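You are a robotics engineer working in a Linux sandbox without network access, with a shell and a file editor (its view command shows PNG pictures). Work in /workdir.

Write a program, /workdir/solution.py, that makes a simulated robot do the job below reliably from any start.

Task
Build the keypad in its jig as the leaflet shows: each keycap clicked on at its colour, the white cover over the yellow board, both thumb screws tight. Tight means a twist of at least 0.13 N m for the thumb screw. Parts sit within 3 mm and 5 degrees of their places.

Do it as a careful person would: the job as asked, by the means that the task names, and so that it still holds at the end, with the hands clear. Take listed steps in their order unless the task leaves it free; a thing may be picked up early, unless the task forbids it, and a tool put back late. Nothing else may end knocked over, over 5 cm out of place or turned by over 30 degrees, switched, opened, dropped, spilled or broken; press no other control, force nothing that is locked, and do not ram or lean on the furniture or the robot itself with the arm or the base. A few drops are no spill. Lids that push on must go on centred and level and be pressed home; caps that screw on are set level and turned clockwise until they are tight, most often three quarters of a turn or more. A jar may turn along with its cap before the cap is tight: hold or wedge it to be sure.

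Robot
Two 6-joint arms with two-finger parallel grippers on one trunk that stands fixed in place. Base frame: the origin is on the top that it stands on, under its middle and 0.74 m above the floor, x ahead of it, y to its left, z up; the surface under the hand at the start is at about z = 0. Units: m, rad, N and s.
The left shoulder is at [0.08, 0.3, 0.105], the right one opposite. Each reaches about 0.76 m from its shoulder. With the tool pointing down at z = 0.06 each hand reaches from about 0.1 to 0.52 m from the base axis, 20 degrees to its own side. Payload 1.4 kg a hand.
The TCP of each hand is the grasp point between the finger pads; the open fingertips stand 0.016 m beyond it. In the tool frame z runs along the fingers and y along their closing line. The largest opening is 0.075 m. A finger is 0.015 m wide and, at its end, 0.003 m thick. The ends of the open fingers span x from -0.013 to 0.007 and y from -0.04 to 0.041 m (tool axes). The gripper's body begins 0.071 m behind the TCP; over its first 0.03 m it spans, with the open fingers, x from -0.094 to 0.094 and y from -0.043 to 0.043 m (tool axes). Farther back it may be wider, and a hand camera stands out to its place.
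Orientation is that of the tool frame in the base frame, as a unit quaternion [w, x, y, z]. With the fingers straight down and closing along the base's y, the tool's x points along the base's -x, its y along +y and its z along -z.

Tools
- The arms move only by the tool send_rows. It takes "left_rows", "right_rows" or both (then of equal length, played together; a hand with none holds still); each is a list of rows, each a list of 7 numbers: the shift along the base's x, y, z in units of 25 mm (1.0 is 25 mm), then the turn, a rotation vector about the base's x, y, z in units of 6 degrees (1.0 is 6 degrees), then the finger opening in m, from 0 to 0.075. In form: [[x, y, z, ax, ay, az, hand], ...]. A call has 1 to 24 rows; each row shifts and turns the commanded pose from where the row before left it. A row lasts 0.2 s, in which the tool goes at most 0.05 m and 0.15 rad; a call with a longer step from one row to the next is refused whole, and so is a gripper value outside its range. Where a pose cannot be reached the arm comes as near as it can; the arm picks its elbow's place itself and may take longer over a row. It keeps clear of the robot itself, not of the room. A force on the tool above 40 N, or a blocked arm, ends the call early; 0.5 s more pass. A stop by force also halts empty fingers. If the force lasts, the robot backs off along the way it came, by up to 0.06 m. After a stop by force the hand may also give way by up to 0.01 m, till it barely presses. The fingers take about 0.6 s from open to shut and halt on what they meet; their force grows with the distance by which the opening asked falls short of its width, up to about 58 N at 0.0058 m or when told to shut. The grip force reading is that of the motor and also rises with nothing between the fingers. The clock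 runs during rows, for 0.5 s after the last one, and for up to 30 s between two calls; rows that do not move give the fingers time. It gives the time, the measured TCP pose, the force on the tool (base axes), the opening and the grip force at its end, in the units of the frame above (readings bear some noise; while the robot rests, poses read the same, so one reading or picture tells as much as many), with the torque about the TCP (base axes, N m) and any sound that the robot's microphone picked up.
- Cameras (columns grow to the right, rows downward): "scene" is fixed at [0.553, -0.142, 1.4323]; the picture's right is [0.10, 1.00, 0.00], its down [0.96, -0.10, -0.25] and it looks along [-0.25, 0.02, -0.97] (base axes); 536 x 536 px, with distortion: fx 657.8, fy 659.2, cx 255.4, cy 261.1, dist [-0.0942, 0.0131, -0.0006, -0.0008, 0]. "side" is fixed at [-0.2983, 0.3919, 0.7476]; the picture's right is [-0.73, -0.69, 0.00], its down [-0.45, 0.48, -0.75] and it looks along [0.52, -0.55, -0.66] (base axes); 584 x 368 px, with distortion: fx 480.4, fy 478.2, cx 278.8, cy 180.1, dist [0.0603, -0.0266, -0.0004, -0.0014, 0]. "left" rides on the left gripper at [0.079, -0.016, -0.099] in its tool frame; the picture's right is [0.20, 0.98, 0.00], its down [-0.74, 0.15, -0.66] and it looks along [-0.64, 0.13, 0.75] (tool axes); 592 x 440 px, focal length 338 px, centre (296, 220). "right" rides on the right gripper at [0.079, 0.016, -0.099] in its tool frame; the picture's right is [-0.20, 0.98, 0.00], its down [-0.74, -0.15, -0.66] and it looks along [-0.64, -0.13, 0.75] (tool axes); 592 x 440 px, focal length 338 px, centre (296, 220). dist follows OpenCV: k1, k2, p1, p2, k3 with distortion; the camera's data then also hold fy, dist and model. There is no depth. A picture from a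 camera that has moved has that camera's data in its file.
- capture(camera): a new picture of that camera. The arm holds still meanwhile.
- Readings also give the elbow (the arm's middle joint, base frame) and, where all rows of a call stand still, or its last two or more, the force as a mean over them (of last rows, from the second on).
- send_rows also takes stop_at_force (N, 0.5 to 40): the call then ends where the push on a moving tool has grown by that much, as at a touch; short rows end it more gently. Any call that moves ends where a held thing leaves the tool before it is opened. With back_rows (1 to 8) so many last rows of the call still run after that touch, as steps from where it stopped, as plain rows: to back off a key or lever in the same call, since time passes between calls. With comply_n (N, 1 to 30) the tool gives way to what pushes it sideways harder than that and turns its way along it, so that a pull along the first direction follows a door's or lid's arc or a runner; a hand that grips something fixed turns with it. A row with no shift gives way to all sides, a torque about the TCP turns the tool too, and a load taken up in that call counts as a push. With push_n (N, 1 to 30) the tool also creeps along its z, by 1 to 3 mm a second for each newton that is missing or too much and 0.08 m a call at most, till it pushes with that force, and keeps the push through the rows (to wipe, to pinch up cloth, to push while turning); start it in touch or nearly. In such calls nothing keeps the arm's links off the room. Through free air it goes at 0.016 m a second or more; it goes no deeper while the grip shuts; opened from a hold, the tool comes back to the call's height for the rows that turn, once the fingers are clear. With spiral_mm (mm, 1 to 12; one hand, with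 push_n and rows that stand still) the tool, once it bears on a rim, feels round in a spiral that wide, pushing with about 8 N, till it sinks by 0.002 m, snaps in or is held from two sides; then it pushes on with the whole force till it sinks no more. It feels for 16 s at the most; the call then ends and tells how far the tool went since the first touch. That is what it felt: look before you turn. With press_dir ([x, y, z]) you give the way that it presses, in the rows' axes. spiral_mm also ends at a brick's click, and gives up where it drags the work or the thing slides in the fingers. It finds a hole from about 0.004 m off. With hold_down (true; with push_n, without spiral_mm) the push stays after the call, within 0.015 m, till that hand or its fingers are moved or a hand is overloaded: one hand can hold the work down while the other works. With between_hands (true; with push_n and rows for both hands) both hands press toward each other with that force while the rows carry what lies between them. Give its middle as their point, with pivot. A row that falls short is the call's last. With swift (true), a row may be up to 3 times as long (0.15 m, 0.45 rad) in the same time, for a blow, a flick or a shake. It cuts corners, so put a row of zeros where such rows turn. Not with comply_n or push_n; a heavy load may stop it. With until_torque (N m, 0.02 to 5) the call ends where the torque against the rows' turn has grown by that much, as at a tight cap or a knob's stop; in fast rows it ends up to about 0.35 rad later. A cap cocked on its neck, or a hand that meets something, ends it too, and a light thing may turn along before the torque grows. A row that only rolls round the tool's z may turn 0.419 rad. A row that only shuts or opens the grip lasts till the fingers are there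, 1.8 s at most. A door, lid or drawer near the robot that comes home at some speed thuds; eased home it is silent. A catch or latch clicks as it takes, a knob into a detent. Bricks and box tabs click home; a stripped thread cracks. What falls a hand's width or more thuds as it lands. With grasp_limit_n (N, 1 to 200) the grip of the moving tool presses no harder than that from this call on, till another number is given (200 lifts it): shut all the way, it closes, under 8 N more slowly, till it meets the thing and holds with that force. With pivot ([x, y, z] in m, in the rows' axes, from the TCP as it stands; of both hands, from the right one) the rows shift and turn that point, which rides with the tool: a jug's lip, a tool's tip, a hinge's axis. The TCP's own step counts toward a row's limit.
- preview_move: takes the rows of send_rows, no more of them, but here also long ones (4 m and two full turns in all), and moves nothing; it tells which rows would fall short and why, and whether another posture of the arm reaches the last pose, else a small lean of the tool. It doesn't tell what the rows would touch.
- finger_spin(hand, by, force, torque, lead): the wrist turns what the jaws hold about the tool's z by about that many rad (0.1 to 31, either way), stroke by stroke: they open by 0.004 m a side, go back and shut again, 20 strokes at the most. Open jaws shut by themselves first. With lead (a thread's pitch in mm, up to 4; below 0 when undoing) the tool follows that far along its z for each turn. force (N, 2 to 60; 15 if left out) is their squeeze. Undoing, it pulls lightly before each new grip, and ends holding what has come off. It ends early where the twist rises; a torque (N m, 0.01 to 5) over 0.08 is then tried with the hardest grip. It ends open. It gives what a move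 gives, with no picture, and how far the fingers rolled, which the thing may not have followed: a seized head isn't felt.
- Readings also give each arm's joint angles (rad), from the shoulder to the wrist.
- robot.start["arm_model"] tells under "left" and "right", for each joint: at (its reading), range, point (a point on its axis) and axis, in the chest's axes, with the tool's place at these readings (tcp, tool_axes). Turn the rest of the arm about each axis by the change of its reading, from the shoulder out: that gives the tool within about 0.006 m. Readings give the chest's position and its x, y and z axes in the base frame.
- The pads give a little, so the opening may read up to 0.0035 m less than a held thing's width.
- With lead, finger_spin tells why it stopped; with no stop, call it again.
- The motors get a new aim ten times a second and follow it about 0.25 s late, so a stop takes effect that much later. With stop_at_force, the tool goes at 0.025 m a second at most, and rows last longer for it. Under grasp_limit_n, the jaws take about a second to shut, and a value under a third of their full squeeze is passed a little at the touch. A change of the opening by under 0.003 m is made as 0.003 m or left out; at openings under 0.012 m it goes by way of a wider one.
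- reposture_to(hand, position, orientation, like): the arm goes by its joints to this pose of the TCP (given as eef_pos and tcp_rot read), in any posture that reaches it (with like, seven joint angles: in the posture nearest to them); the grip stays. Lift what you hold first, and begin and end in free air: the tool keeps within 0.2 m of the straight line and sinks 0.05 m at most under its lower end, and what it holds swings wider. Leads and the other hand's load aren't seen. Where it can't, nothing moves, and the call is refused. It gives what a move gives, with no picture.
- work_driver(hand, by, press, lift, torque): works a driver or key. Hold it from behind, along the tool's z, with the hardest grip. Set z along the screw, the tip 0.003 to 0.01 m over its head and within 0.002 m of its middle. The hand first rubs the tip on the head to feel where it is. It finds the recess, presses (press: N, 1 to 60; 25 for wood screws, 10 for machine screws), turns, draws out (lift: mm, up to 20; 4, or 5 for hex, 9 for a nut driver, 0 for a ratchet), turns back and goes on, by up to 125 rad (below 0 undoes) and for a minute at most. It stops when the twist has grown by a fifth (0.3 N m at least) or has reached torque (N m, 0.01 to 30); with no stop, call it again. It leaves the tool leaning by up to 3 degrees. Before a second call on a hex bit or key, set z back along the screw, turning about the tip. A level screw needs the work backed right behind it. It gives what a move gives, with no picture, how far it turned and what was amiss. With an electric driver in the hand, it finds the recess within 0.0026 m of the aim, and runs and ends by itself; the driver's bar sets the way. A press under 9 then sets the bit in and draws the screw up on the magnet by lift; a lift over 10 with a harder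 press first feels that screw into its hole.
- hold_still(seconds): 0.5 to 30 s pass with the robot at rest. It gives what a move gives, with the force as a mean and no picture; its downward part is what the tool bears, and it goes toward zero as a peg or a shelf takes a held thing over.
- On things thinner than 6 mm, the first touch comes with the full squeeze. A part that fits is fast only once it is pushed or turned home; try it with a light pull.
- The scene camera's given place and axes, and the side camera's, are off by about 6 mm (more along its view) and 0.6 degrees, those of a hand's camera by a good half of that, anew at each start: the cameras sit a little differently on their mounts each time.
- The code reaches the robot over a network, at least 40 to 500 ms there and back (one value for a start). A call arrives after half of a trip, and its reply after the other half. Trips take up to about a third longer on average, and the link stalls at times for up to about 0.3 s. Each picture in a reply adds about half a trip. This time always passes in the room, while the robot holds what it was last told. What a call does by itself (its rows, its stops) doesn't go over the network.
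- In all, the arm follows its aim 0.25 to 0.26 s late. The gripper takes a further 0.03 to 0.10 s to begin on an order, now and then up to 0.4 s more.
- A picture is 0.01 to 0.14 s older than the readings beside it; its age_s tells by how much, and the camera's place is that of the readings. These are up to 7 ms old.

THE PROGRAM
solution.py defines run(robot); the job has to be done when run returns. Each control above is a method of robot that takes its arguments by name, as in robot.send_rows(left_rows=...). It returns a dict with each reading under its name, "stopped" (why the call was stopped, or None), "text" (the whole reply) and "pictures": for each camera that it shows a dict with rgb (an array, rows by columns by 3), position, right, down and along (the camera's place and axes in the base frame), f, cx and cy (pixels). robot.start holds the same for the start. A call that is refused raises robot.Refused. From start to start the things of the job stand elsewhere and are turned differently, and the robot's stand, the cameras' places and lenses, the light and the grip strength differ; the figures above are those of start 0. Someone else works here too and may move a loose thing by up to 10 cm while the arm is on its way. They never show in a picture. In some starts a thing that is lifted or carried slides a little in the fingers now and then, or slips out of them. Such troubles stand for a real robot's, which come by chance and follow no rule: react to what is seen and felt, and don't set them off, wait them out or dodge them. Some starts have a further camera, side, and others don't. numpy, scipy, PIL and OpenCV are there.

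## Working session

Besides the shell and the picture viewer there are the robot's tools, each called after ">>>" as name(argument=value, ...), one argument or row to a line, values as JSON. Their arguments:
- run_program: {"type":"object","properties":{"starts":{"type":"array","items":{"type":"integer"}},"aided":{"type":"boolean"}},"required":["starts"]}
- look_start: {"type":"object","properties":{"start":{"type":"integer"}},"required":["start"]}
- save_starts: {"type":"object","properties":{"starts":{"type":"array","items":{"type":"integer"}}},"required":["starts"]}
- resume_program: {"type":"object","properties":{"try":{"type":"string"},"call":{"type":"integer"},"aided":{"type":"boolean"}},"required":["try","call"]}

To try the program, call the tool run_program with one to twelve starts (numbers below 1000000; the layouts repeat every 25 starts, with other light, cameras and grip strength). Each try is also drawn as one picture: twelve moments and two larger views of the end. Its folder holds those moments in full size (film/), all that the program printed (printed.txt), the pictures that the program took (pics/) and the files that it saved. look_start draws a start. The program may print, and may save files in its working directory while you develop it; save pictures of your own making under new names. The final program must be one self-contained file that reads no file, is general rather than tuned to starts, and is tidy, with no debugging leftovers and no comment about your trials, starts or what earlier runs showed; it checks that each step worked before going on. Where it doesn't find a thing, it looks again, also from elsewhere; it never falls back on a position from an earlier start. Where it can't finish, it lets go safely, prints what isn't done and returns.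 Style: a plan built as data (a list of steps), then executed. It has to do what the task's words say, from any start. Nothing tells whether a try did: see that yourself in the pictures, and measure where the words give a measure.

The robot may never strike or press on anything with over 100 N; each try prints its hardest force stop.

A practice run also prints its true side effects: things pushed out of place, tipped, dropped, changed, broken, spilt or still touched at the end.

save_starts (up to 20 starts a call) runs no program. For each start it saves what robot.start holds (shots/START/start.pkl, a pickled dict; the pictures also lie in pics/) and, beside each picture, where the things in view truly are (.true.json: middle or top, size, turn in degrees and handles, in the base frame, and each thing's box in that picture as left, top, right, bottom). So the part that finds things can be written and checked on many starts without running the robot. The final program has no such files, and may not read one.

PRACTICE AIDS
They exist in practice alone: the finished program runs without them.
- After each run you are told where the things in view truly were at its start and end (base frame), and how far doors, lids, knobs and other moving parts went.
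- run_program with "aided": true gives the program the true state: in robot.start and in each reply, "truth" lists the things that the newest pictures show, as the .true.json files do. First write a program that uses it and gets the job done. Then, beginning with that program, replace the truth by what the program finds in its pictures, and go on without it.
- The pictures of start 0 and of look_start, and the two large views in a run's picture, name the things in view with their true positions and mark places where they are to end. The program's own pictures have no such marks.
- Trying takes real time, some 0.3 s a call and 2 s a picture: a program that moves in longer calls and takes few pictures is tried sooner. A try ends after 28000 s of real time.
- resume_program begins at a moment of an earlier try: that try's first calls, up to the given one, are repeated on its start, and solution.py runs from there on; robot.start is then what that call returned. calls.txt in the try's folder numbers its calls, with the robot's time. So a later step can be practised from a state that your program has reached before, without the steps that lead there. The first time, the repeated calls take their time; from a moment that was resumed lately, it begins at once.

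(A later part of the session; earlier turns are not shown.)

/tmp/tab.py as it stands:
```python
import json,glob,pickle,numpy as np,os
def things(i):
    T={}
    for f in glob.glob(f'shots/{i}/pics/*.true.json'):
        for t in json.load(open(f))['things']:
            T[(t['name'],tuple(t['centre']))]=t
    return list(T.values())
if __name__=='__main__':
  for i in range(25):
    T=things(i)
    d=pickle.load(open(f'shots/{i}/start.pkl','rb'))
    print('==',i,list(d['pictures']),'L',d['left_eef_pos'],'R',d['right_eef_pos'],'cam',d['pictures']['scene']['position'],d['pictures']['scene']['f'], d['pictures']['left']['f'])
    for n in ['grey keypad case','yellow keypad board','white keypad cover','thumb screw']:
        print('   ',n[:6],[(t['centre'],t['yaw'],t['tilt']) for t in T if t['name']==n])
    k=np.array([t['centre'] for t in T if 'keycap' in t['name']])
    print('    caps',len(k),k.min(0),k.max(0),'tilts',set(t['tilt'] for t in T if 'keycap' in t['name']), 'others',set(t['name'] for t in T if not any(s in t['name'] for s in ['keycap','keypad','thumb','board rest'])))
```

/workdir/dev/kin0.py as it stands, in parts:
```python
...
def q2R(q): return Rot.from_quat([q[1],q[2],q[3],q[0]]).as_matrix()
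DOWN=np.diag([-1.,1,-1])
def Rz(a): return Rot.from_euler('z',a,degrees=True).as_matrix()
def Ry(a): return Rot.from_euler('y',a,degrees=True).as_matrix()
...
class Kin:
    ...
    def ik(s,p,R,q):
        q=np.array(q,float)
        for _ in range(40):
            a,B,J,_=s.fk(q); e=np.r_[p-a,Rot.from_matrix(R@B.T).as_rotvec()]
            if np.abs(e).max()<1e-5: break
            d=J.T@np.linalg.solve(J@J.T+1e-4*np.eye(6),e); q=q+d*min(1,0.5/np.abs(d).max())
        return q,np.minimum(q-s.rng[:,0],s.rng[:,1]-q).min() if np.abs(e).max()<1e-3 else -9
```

```bash
cd /workdir && cat > dev/expl_head.py <<'E'
import time, os, pickle
class X:
    def __init__(s,robot):
        s.r=robot; s.s=robot.start; s.K={h:Kin(s.s,h) for h in ('left','right')} if 'arm_model' in s.s else None
        s.cmd={h:[np.array(s.s[h+'_eef_pos']),q2R(s.s[h+'_tcp_rot'])] for h in ('left','right')}
        s.o=s.s; s.n=0; s.log=[]
    def go(s,h,p,R,w=0.075,still=2,step=0.03,quiet=False,**kw):
        p=np.array(p,float)
        if s.K:
            q,m=s.K[h].ik(p,R,np.array(s.o[h+'_joint angles'])[[0,1,3,4,5,6]])
            if m<0.01: print('SKIP infeasible',h,p,q.round(2),m); return s.o
        d=p-s.cmd[h][0]; r=Rot.from_matrix(R@s.cmd[h][1].T).as_rotvec()
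        n=int(max(1,np.ceil(np.linalg.norm(d)/step),np.ceil(np.linalg.norm(r)/0.12)))
        rows=[list(d/n/0.025)+list(np.degrees(r)/n/6)+[w]]*n+[[0]*6+[w]]*still
        t=time.time()
        while rows:
            o=s.r.send_rows(**{h+'_rows':rows[:24]},**kw); rows=rows[24:]; s.n+=1
        s.o=o
        s.cmd[h]=[p,R]
        e=np.array(o[h+'_eef_pos'])-p
        er=np.degrees(Rot.from_matrix(q2R(o[h+'_tcp_rot'])@R.T).as_rotvec())
        if not quiet: print(s.n,h[0],p.round(4),'err',np.round(e*1000,1),er.round(1),'F',o[h+'_ft_force'],o[h+'_width'],o['stopped'],[k for k in o if 'reach' in k or 'sound' in k],o['clock'],round(time.time()-t,2))
        return o
    def cap(s,h):
        t=time.time();o=s.r.capture(camera=h); s.n+=1
        s.log.append(dict(n=s.n,cam=h,pic={k:v for k,v in o['pictures'][h].items() if k!='rgb'},read={k:v for k,v in s.o.items() if k not in('pictures','text')},truth=o.get('truth')))
        pickle.dump(s.log,open('log.pkl','wb'))
        return o
E
cat > /tmp/body.py <<'E'
def run(robot):
    x=X(robot); go=x.go; cap=x.cap
    go('left',[0.33,0.2,0.12],DOWN)
    o=cap('left'); print(o['text'][:300]); print(o.keys())
    for i in range(2): go('left',[0.33,0.2,0.12],DOWN)
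    for i in range(1,7): go('left',[0.33+i*0.0005,0.2,0.12],DOWN)
    for i in range(1,7): go('left',[0.333,0.2+i*0.0005,0.12],DOWN)
    for i in range(1,7): go('left',[0.333,0.203-i*0.0005,0.12],DOWN)
    go('left',[0.36,0.05,0.15],Rz(-25)@Ry(-30)@DOWN); cap('left')
    go('left',[0.38,0.02,0.10],Rz(-20)@Ry(-30)@DOWN); cap('left')
    go('left',[0.44,0.02,0.19],Rz(-20)@Ry(-30)@DOWN); cap('left')
    go('left',[0.33,0.2,0.14],DOWN)
    go('left',[0.30,0.18,0.12],DOWN); cap('left')
    go('left',[0.29,0.18,0.06],DOWN); cap('left')
    go('left',[0.28,0.18,0.12],Rz(-45)@DOWN)
    go('left',[0.28,0.12,0.08],Rz(-90)@DOWN); cap('left')
    go('left',[0.20,0.02,0.12],Rz(-45)@DOWN); cap('left')
    go('left',[0.17,0.08,0.07],Rz(-45)@DOWN); cap('left')
    go('left',[0.15,0.08,0.06],Rz(-90)@DOWN); cap('left')
    go('left',[0.15,-0.02,0.06],Rz(-90)@DOWN); cap('left')
    go('left',[0.35,0.2,0.14],DOWN)
    go('left',[0.47,0.23,0.08],Rz(-30)@DOWN); cap('left')
    go('left',[0.47,0.23,0.08],Rz(30)@DOWN); cap('left')
    go('left',[0.35,0.35,0.14],DOWN)
    go('right',[0.3,-0.3,0.14],DOWN); cap('right')
    go('right',[0.36,-0.12,0.13],DOWN); cap('right')
    go('right',[0.33,-0.22,0.06],DOWN); cap('right')
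    go('right',[0.33,-0.03,0.06],DOWN); cap('right')
    go('right',[0.38,-0.18,0.12],Ry(-30)@DOWN); cap('right')
    go('right',[0.45,-0.22,0.10],Ry(-30)@DOWN); cap('right')
    go('right',[0.45,-0.12,0.10],Ry(-30)@DOWN); cap('right')
    go('right',[0.48,-0.20,0.20],Ry(-30)@DOWN); cap('right')
    go('right',[0.48,-0.10,0.20],Ry(-30)@DOWN); cap('right')
    go('right',[0.36,-0.35,0.12],DOWN)
    go('right',[0.405,-0.42,0.06],DOWN); cap('right')
    go('right',[0.24,-0.40,0.05],DOWN); cap('right')
    go('right',[0.24,-0.40,0.15],DOWN,w=0.0); cap('right')
    go('right',[0.24,-0.40,0.15],DOWN,w=0.02); cap('right')
    cap('scene')
E
cat dev/kin0.py dev/expl_head.py /tmp/body.py > solution.py
```

```text
(no output)
```

>>> run_program(
  starts=[0],
  aided=true,
)

```text
start 0: the program ran to its end; ended at 97 s after 78 calls; force stops 0; side effects: none; picture: runs/005_start0/film.png
truly, at the start (base frame, m): grey keypad case middle [0.152, -0.003, 0.016], turned 98.0 degrees; yellow keypad board middle [0.274, 0.174, 0.019], turned -94.0 degrees; white keypad cover middle [0.471, 0.225, 0.011], turned 29.0 degrees; red keycap middle [0.161, -0.446, 0.008], turned -144.0 degrees; red keycap middle [0.241, -0.195, 0.008], turned -109.0 degrees; green keycap middle [0.301, -0.306, 0.008], turned -171.0 degrees; green keycap middle [0.229, -0.357, 0.008], turned -108.0 degrees; blue keycap middle [0.228, -0.473, 0.008], turned 93.0 degrees; blue keycap middle [0.336, -0.391, 0.008], turned -92.0 degrees; orange keycap middle [0.237, -0.293, 0.008], turned 78.0 degrees; orange keycap middle [0.275, -0.534, 0.008], turned 47.0 degrees; black keycap middle [0.239, -0.396, 0.008], turned 169.0 degrees; black keycap middle [0.201, -0.437, 0.008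], turned 121.0 degrees; thumb screw middle [0.412, -0.399, 0.017], turned -105.0 degrees; thumb screw middle [0.401, -0.441, 0.017], turned -105.0 degrees; board rest middle [0.274, 0.174, 0.007], turned -94.0 degrees
truly, at the end (base frame, m): grey keypad case middle [0.152, -0.003, 0.016], turned 98.0 degrees; yellow keypad board middle [0.274, 0.174, 0.019], turned -94.0 degrees; white keypad cover middle [0.471, 0.225, 0.011], turned 29.0 degrees; red keycap middle [0.241, -0.195, 0.008], turned -109.0 degrees; green keycap middle [0.301, -0.306, 0.008], turned -171.0 degrees; green keycap middle [0.229, -0.357, 0.008], turned -108.0 degrees; blue keycap middle [0.228, -0.473, 0.008], turned 93.0 degrees; blue keycap middle [0.336, -0.391, 0.008], turned -92.0 degrees; orange keycap middle [0.237, -0.293, 0.008], turned 78.0 degrees; orange keycap middle [0.275, -0.534, 0.008], turned 47.0 degrees; black keycap middle [0.239, -0.396, 0.008], turned 169.0 degrees; black keycap middle [0.201, -0.437, 0.008], turned 121.0 degrees; thumb screw middle [0.412, -0.399, 0.017], turned -105.0 degrees; thumb screw middle [0.401, -0.441, 0.017], turned -105.0 degrees; screw block middle [0.407, -0.42, 0.007], turned -105.0 degrees; board rest middle [0.274, 0.174, 0.007], turned -94.0 degrees
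0.12] err [ 0.8 -0.4 -0.9] [-0.1 -0.3  0.5] F [-0.7, 0.2, -1.0] 0.075 None [] 41.4 1.39
35 l [0.28 0.12 0.08] err [1.5 0.7 1.2] [-0.   0.2  0.6] F [-0.4, 0.4, -0.1] 0.075 None [] 43.8 1.4
37 l [0.2  0.02 0.12] err [ 1.1 -0.5  0.2] [-0.4  0.2 -0.5] F [-0.9, 3.1, -1.3] 0.075 None [] 46.4 1.5
39 l [0.17 0.08 0.07] err [-0.6  0.4  0.6] [ 0.3  0.5 -0.5] F [0.7, -1.5, -0.2] 0.075 None [] 48.3 0.89
41 l [0.15 0.08 0.06] err [-1.   0.7  0.8] [0.2 0.4 0.6] F [-0.7, 0.5, -0.2] 0.075 None [] 50.9 1.43
43 l [ 0.15 -0.02  0.06] err [0.7 0.  0.2] [-0.3  0.2 -0.3] F [0.4, 2.0, -1.3] 0.075 None [] 52.9 0.98
45 l [0.35 0.2  0.14] err [2.1 1.8 0. ] [ 0.2 -0.5 -0.3] F [-1.6, 1.1, -0.3] 0.075 None [] 57.0 1.91
46 l [0.47 0.23 0.08] err [ 0.7 -0.7  2.5] [ 0.1 -0.3  0.3] F [-3.6, 1.1, -1.5] 0.075 None [] 59.0 2.34
48 l [0.47 0.23 0.08] err [-0.6 -0.5 -1.5] [ 0.2  0.4 -0.6] F [2.7, -1.1, 0.3] 0.075 None [] 62.0 2.23
50 l [0.35 0.35 0.14] err [ 1.3  1.5 -0.5] [ 0.2 -0.1  0.6] F [3.0, -0.5, 0.8] 0.075 None [] 64.4 1.2
51 r [ 0.3  -0.3   0.14] err [0.8 0.2 0.6] [ 0.1 -0.1  0.5] F [-1.7, -0.4, -1.2] 0.075 None [] 67.4 1.54
53 r [ 0.36 -0.12  0.13] err [0.  0.5 2. ] [ 0.5 -0.2  0.5] F [-2.2, -1.4, -0.5] 0.075 None [] 70.1 2.14
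55 r [ 0.33 -0.22  0.06] err [-1.4 -0.2 -0.5] [ 0.   0.5 -0.3] F [1.4, 1.2, 0.4] 0.075 None [] 72.3 1.07
57 r [ 0.33 -0.03  0.06] err [1.  0.2 0. ] [ 0.6 -0.1  0.5] F [-2.1, -1.6, -1.1] 0.075 None [] 74.9 1.44
59 r [ 0.38 -0.18  0.12] err [-1.1  0.4 -1.8] [ 0.1  0.8 -0.2] F [1.8, 0.3, -0.1] 0.075 None [] 77.3 1.99
61 r [ 0.45 -0.22  0.1 ] err [-3.4 -2.8 -0.3] [-0.4  0.5 -0.5] F [-1.9, 0.1, -0.4] 0.075 None [] 79.2 1.45
63 r [ 0.45 -0.12  0.1 ] err [ 0.6 -0.2  2.4] [ 0.3 -0.3  0.7] F [-1.8, -0.8, -0.9] 0.075 None [] 81.2 1.31
65 r [ 0.48 -0.2   0.2 ] err [ 0.9 -0.2  1.6] [-0.  -0.6 -0.4] F [-1.9, -1.1, -1.2] 0.075 None [] 83.4 1.09
67 r [ 0.48 -0.1   0.2 ] err [-1.1  1.2  2.3] [ 0.3 -0.3  0.7] F [-2.3, -1.1, -2.5] 0.075 None [] 85.5 1.2
69 r [ 0.36 -0.35  0.12] err [-0.1 -1.7 -1.5] [-0.3 -0.3 -0.5] F [-1.8, 0.4, -0.4] 0.075 None [] 88.7 1.63
70 r [ 0.405 -0.42   0.06 ] err [-2.4 -0.5  2.7] [-0.2  0.3 -0.5] F [-2.8, 1.2, -1.4] 0.075 None [] 90.5 1.51
72 r [ 0.24 -0.4   0.05] err [ 0.  -1.1 -0.7] [-0.1  0.6 -0.6] F [1.6, -0.5, -0.2] 0.075 None [] 93.0 1.16
74 r [ 0.24 -0.4   0.15] err [ 0.6 -0.6 -1.4] [-0.3  0.  -0.2] F [-0.6, 0.8, -1.2] 0.0 None [] 95.0 0.95
76 r [ 0.24 -0.4   0.15] err [ 0.3 -0.4 -0.6] [-0.2  0.  -0.3] F [-0.9, 0.0, -1.3] 0.02 None [] 96.6 0.89
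```

```bash
cd /workdir && head -32 runs/005_start0/printed.txt | cut -c1-160; ls runs/005_start0/pics | grep png | tr '\n' ' '; cat > dev/mont.py <<'E'
import cv2,numpy as np,sys,glob
def mont(files,out,cols=3,scale=1.0):
    ims=[]
    for f in files:
        i=cv2.imread(f) if isinstance(f,str) else f
        i=cv2.resize(i,None,fx=scale,fy=scale,interpolation=cv2.INTER_CUBIC if scale>1 else cv2.INTER_AREA)
        if isinstance(f,str): cv2.putText(i,f.split('/')[-1][:-4],(4,14),0,0.5,(0,255,255),1)
        ims.append(i)
    h=max(i.shape[0] for i in ims);w=max(i.shape[1] for i in ims)
    W=np.zeros((h*((len(ims)+cols-1)//cols),w*min(cols,len(ims)),3),np.uint8)
    for k,i in enumerate(ims): W[k//cols*h:k//cols*h+i.shape[0],k%cols*w:k%cols*w+i.shape[1]]=i
    cv2.imwrite(out,W)
if __name__=='__main__':
    d=sys.argv[1]; cols=int(sys.argv[2]); sc=float(sys.argv[3])
    d=glob.glob(f'/workdir/runs/{d}*')[0]
    mont([glob.glob(f'{d}/pics/{int(n):03d}_*.png')[0] for n in sys.argv[4:]],'/tmp/v.png',cols,sc)
E
python3 dev/mont.py 005 2 1.3 60 62 64 66 68 26
```

```text
1 l [0.33 0.2  0.12] err [-1.8 -0.6  0.4] [-0.3  0.5 -0.2] F [1.9, 0.0, -0.1] 0.075 None [] 1.8 1.02
taken
dict_keys(['stopped', 'text', 'taken', 'truth', 'pictures'])
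3 l [0.33 0.2  0.12] err [-1.8 -0.6  0.4] [-0.3  0.5 -0.2] F [1.2, 0.5, 0.3] 0.075 None [] 3.2 1.07
4 l [0.33 0.2  0.12] err [-1.9 -0.6  0.4] [-0.3  0.5 -0.2] F [1.3, -1.2, 0.6] 0.075 None [] 4.5 1.0
5 l [0.3305 0.2    0.12  ] err [-2.1 -0.9  0.2] [-0.3  0.3 -0.2] F [-0.1, -0.7, -0.5] 0.075 None [] 5.7 1.02
6 l [0.331 0.2   0.12 ] err [-2.4 -0.5  0.2] [-0.3  0.3 -0.1] F [0.7, -0.4, -0.2] 0.075 None [] 6.9 1.27
7 l [0.3315 0.2    0.12  ] err [-2.3 -0.5  0.5] [-0.3  0.3 -0.1] F [-1.0, 0.7, -0.6] 0.075 None [] 8.1 0.73
8 l [0.332 0.2   0.12 ] err [-2.7 -0.5  0.5] [-0.3  0.3 -0.1] F [-1.3, 1.2, -1.3] 0.075 None [] 9.3 0.6
9 l [0.3325 0.2    0.12  ] err [-2.4 -0.6  0.2] [-0.3  0.3  0. ] F [-1.9, 0.4, 0.6] 0.075 None [] 10.6 0.63
10 l [0.333 0.2   0.12 ] err [-1.9 -0.3  0.7] [-0.3  0.2  0. ] F [-1.2, 0.6, -1.0] 0.075 None [] 11.8 0.61
11 l [0.333  0.2005 0.12  ] err [-1.8 -0.8  0.8] [-0.3  0.2  0. ] F [-2.9, 0.9, -1.2] 0.075 None [] 13.0 1.4
12 l [0.333 0.201 0.12 ] err [-1.7 -1.3  0.8] [-0.3  0.1  0. ] F [-2.2, 1.2, -1.4] 0.075 None [] 14.3 0.84
13 l [0.333  0.2015 0.12  ] err [-0.9 -0.9  1. ] [-0.3  0.1  0.3] F [-1.9, 0.3, -0.7] 0.075 None [] 15.5 0.86
14 l [0.333 0.202 0.12 ] err [-0.8 -0.9  1. ] [-0.5  0.1  0.3] F [0.2, 0.1, 0.0] 0.075 None [] 16.7 0.68
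15 l [0.333  0.2025 0.12  ] err [-0.8 -1.4  0.9] [-0.5  0.1  0.3] F [-0.8, -0.2, 1.1] 0.075 None [] 18.0 0.6
16 l [0.333 0.203 0.12 ] err [-0.6 -1.4  0.8] [-0.2  0.1  0.5] F [-0.3, -0.7, 0.3] 0.075 None [] 19.2 1.37
17 l [0.333  0.2025 0.12  ] err [-0.6 -0.8  0.7] [-0.2  0.1  0.5] F [0.2, -0.8, -0.2] 0.075 None [] 20.4 0.65
18 l [0.333 0.202 0.12 ] err [-0.6 -0.6  0.8] [-0.2  0.1  0.5] F [-1.0, -1.1, -1.0] 0.075 None [] 21.6 0.74
19 l [0.333  0.2015 0.12  ] err [-0.6 -0.1  0.8] [-0.2  0.1  0.5] F [-1.5, -0.4, -0.8] 0.075 None [] 22.9 0.59
20 l [0.333 0.201 0.12 ] err [-1.8 -0.5  0.4] [-0.3  0.2  0.2] F [0.8, 0.4, 1.6] 0.075 None [] 24.1 0.61
21 l [0.333  0.2005 0.12  ] err [-1.8  0.   0.3] [-0.3  0.2  0.2] F [1.4, 0.7, 0.9] 0.075 None [] 25.4 1.15
22 l [0.333 0.2   0.12 ] err [-1.8  0.1  0.1] [-0.3  0.2  0.1] F [-1.9, 0.7, -0.3] 0.075 None [] 26.6 0.59
23 l [0.36 0.05 0.15] err [-3.6  1.   0. ] [-0.1  0.9  0.2] F [0.2, -0.5, 0.5] 0.075 None [] 28.8 1.1
25 l [0.38 0.02 0.1 ] err [-4.2  2.1  1. ] [ 0.   0.4 -0.8] F [0.1, 0.6, 0.2] 0.075 None [] 30.6 0.83
27 l [0.44 0.02 0.19] err [ 2.6 -0.4  0.6] [-0.2 -0.8  0.3] F [-2.1, 2.1, -2.2] 0.075 None [] 32.7 1.62
29 l [0.33 0.2  0.14] err [ 2.6  1.3 -0.5] [ 0.3 -0.2  0.5] F [1.2, 0.0, 0.5] 0.075 None [] 35.5 1.5
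30 l [0.3  0.18 0.12] err [-0.4  2.6  0.9] [ 0.5  0.5 -0.3] F [1.3, -0.8, 1.1] 0.075 None [] 36.9 0.72
32 l [0.29 0.18 0.06] err [1.6 1.1 0.8] [ 0.3  0.2 -0.2] F [1.1, 0.3, 0.4] 0.075 None [] 38.7 1.05
34 l [0.28 0.18 0.12] err [ 0.8 -0.4 -0.9] [-0.1 -0.3  0.5] F [-0.7, 0.2, -1.0] 0.075 None [] 41.4 1.39
35 l [0.28 0.12 0.08] err [1.5 0.7 1.2] [-0.   0.2  0.6] F [-0.4, 0.4, -0.1] 0.075 None [] 43.8 1.4
37 l [0.2  0.02 0.12] err [ 1.1 -0.5  0.2] [-0.4  0.2 -0.5] F [-0.9, 3.1, -1.3] 0.075 None [] 46.4 1.5
000_left.png 000_right.png 000_scene.png 000_side.png 002_left.png 028_left.png 031_left.png 033_left.png 037_left.png 039_left.png 043_left.png 045_left.png 047_left.png 050_left.png 052_left.png 056_left.png 059_left.png 063_right.png 065_right.png 067_right.png 070_right.png 072_right.png 074_right.png 077_right.png 079_right.png 081_right.png 085_right.png 087_right.png 090_right.png 092_right.png 093_scene.png Traceback (most recent call last):
  File "/workdir/dev/mont.py", line 16, in <module>
    mont([glob.glob(f'{d}/pics/{int(n):03d}_*.png')[0] for n in sys.argv[4:]],'/tmp/v.png',cols,sc)
          ~~~~~~~~~~~~~~~~~~~~~~~~~~~~~~~~~~~~~~~~~^^^
IndexError: list index out of range
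```

View /tmp/v.png

```text
The path /tmp/v.png does not exist. Please provide a valid path.
```

```bash
cd /workdir && python3 dev/mont.py 005 2 1.3 72 74 77 79 81 31
```

```text
(no output)
```

View /tmp/v.png

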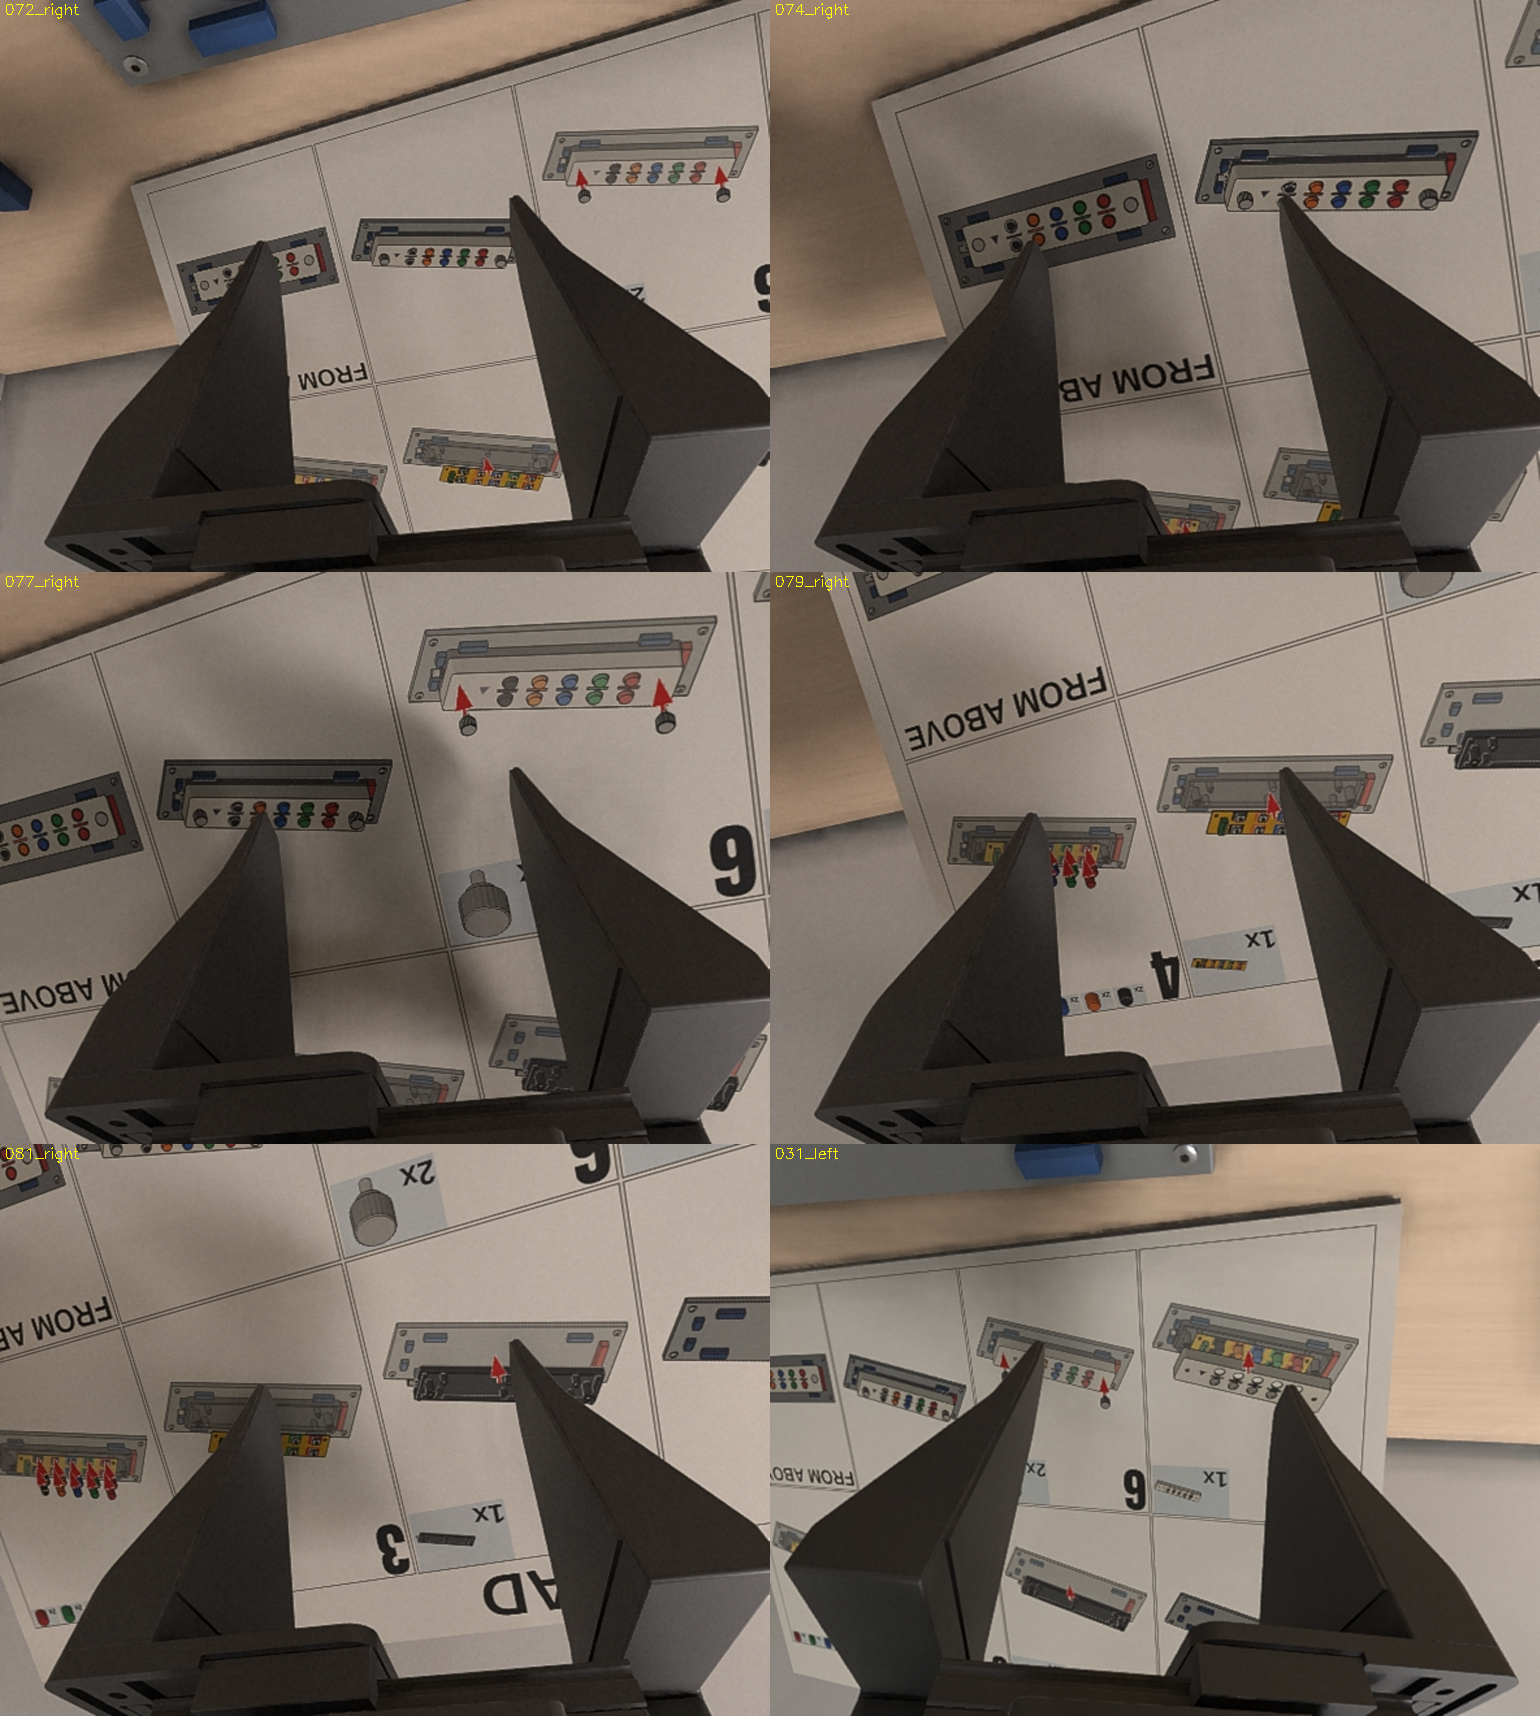

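```bash
cd /workdir && python3 dev/mont.py 005 2 1.3 39 43 47 50 52 56; cp /tmp/v.png /tmp/v1.png; python3 dev/mont.py 005 2 1.3 65 67 70 85 87 90
```

```text
(no output)
```

View /tmp/v1.png

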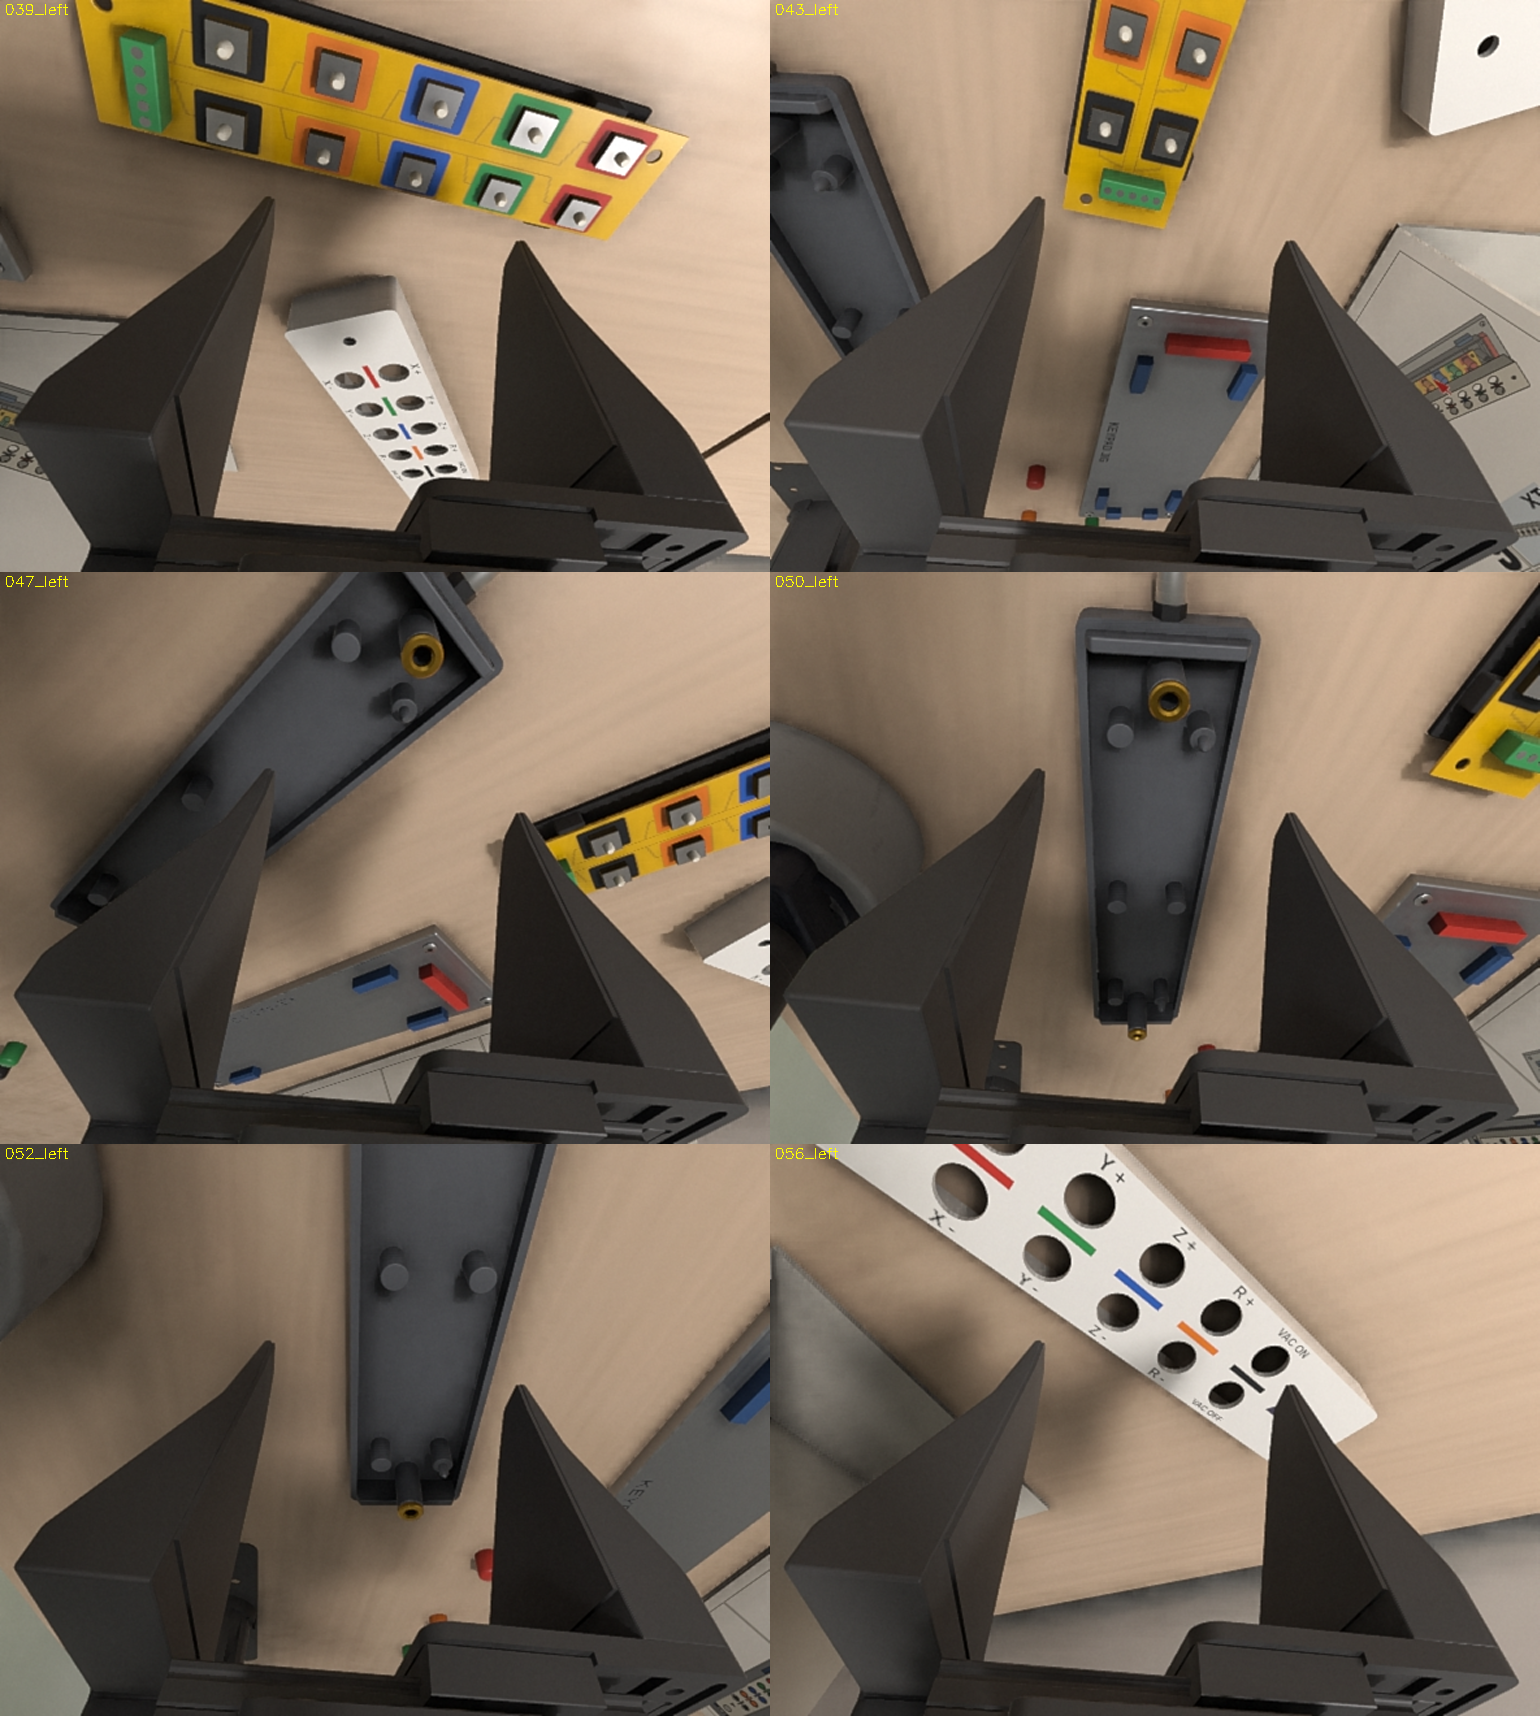

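View /tmp/v.png

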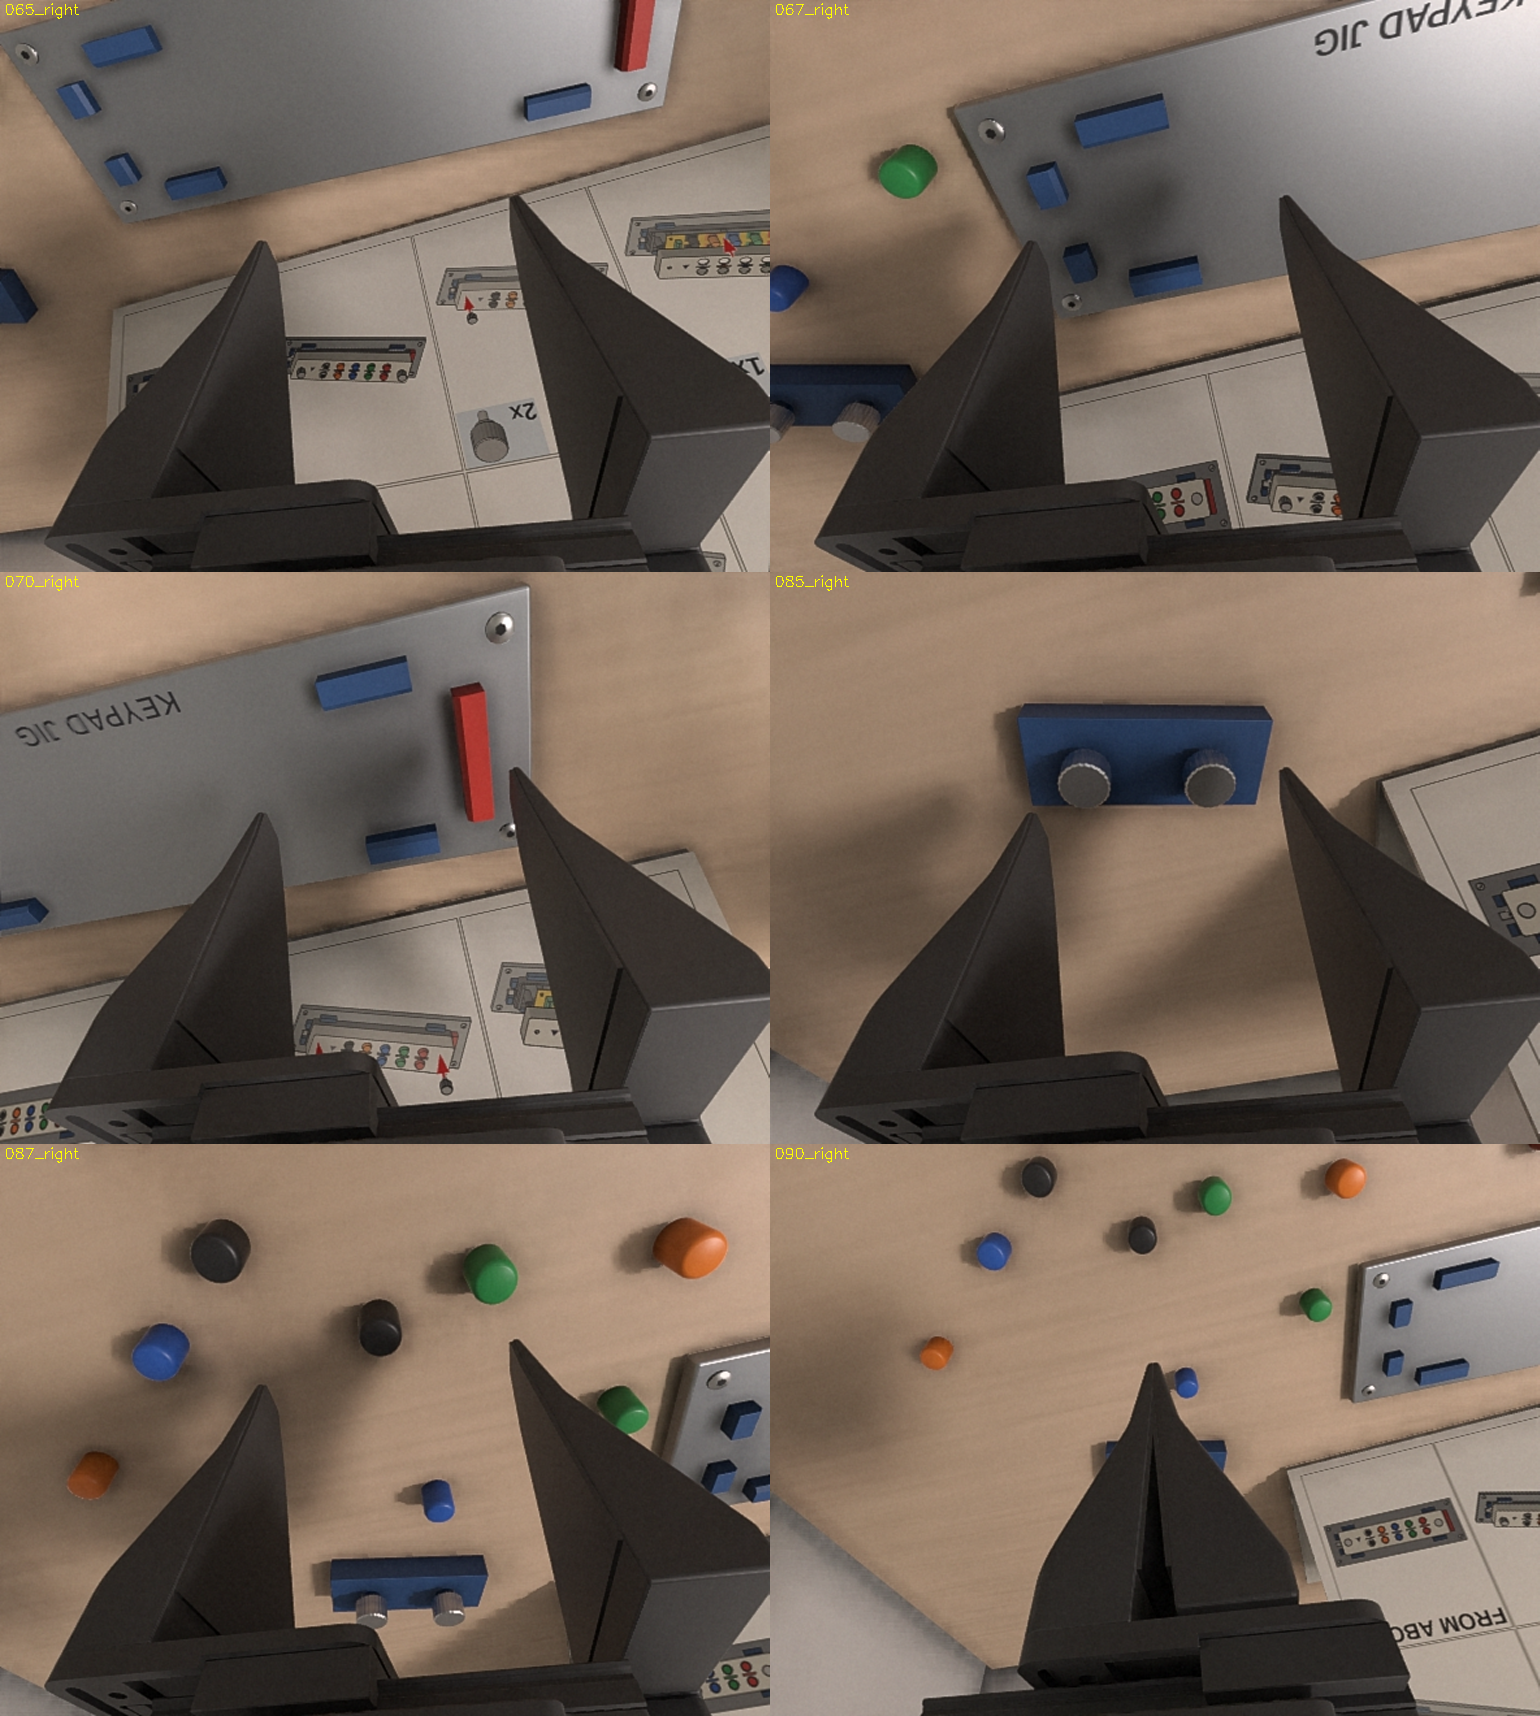

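```bash
cd /workdir
python3 - <<'E'
import cv2,numpy as np
for n,(x0,y0,x1,y1) in {'037_left':(0,0,592,200),'039_left':(0,0,592,200)}.items():
    im=cv2.imread(f'runs/005_start0/pics/{n}.png')[y0:y1,x0:x1]
    cv2.imwrite(f'/tmp/{n}.png',cv2.resize(im,None,fx=3,fy=3,interpolation=cv2.INTER_CUBIC))
cv2.imwrite('/tmp/v.png',np.vstack([cv2.imread('/tmp/037_left.png'),cv2.imread('/tmp/039_left.png')]))
E
```

```text
(no output)
```

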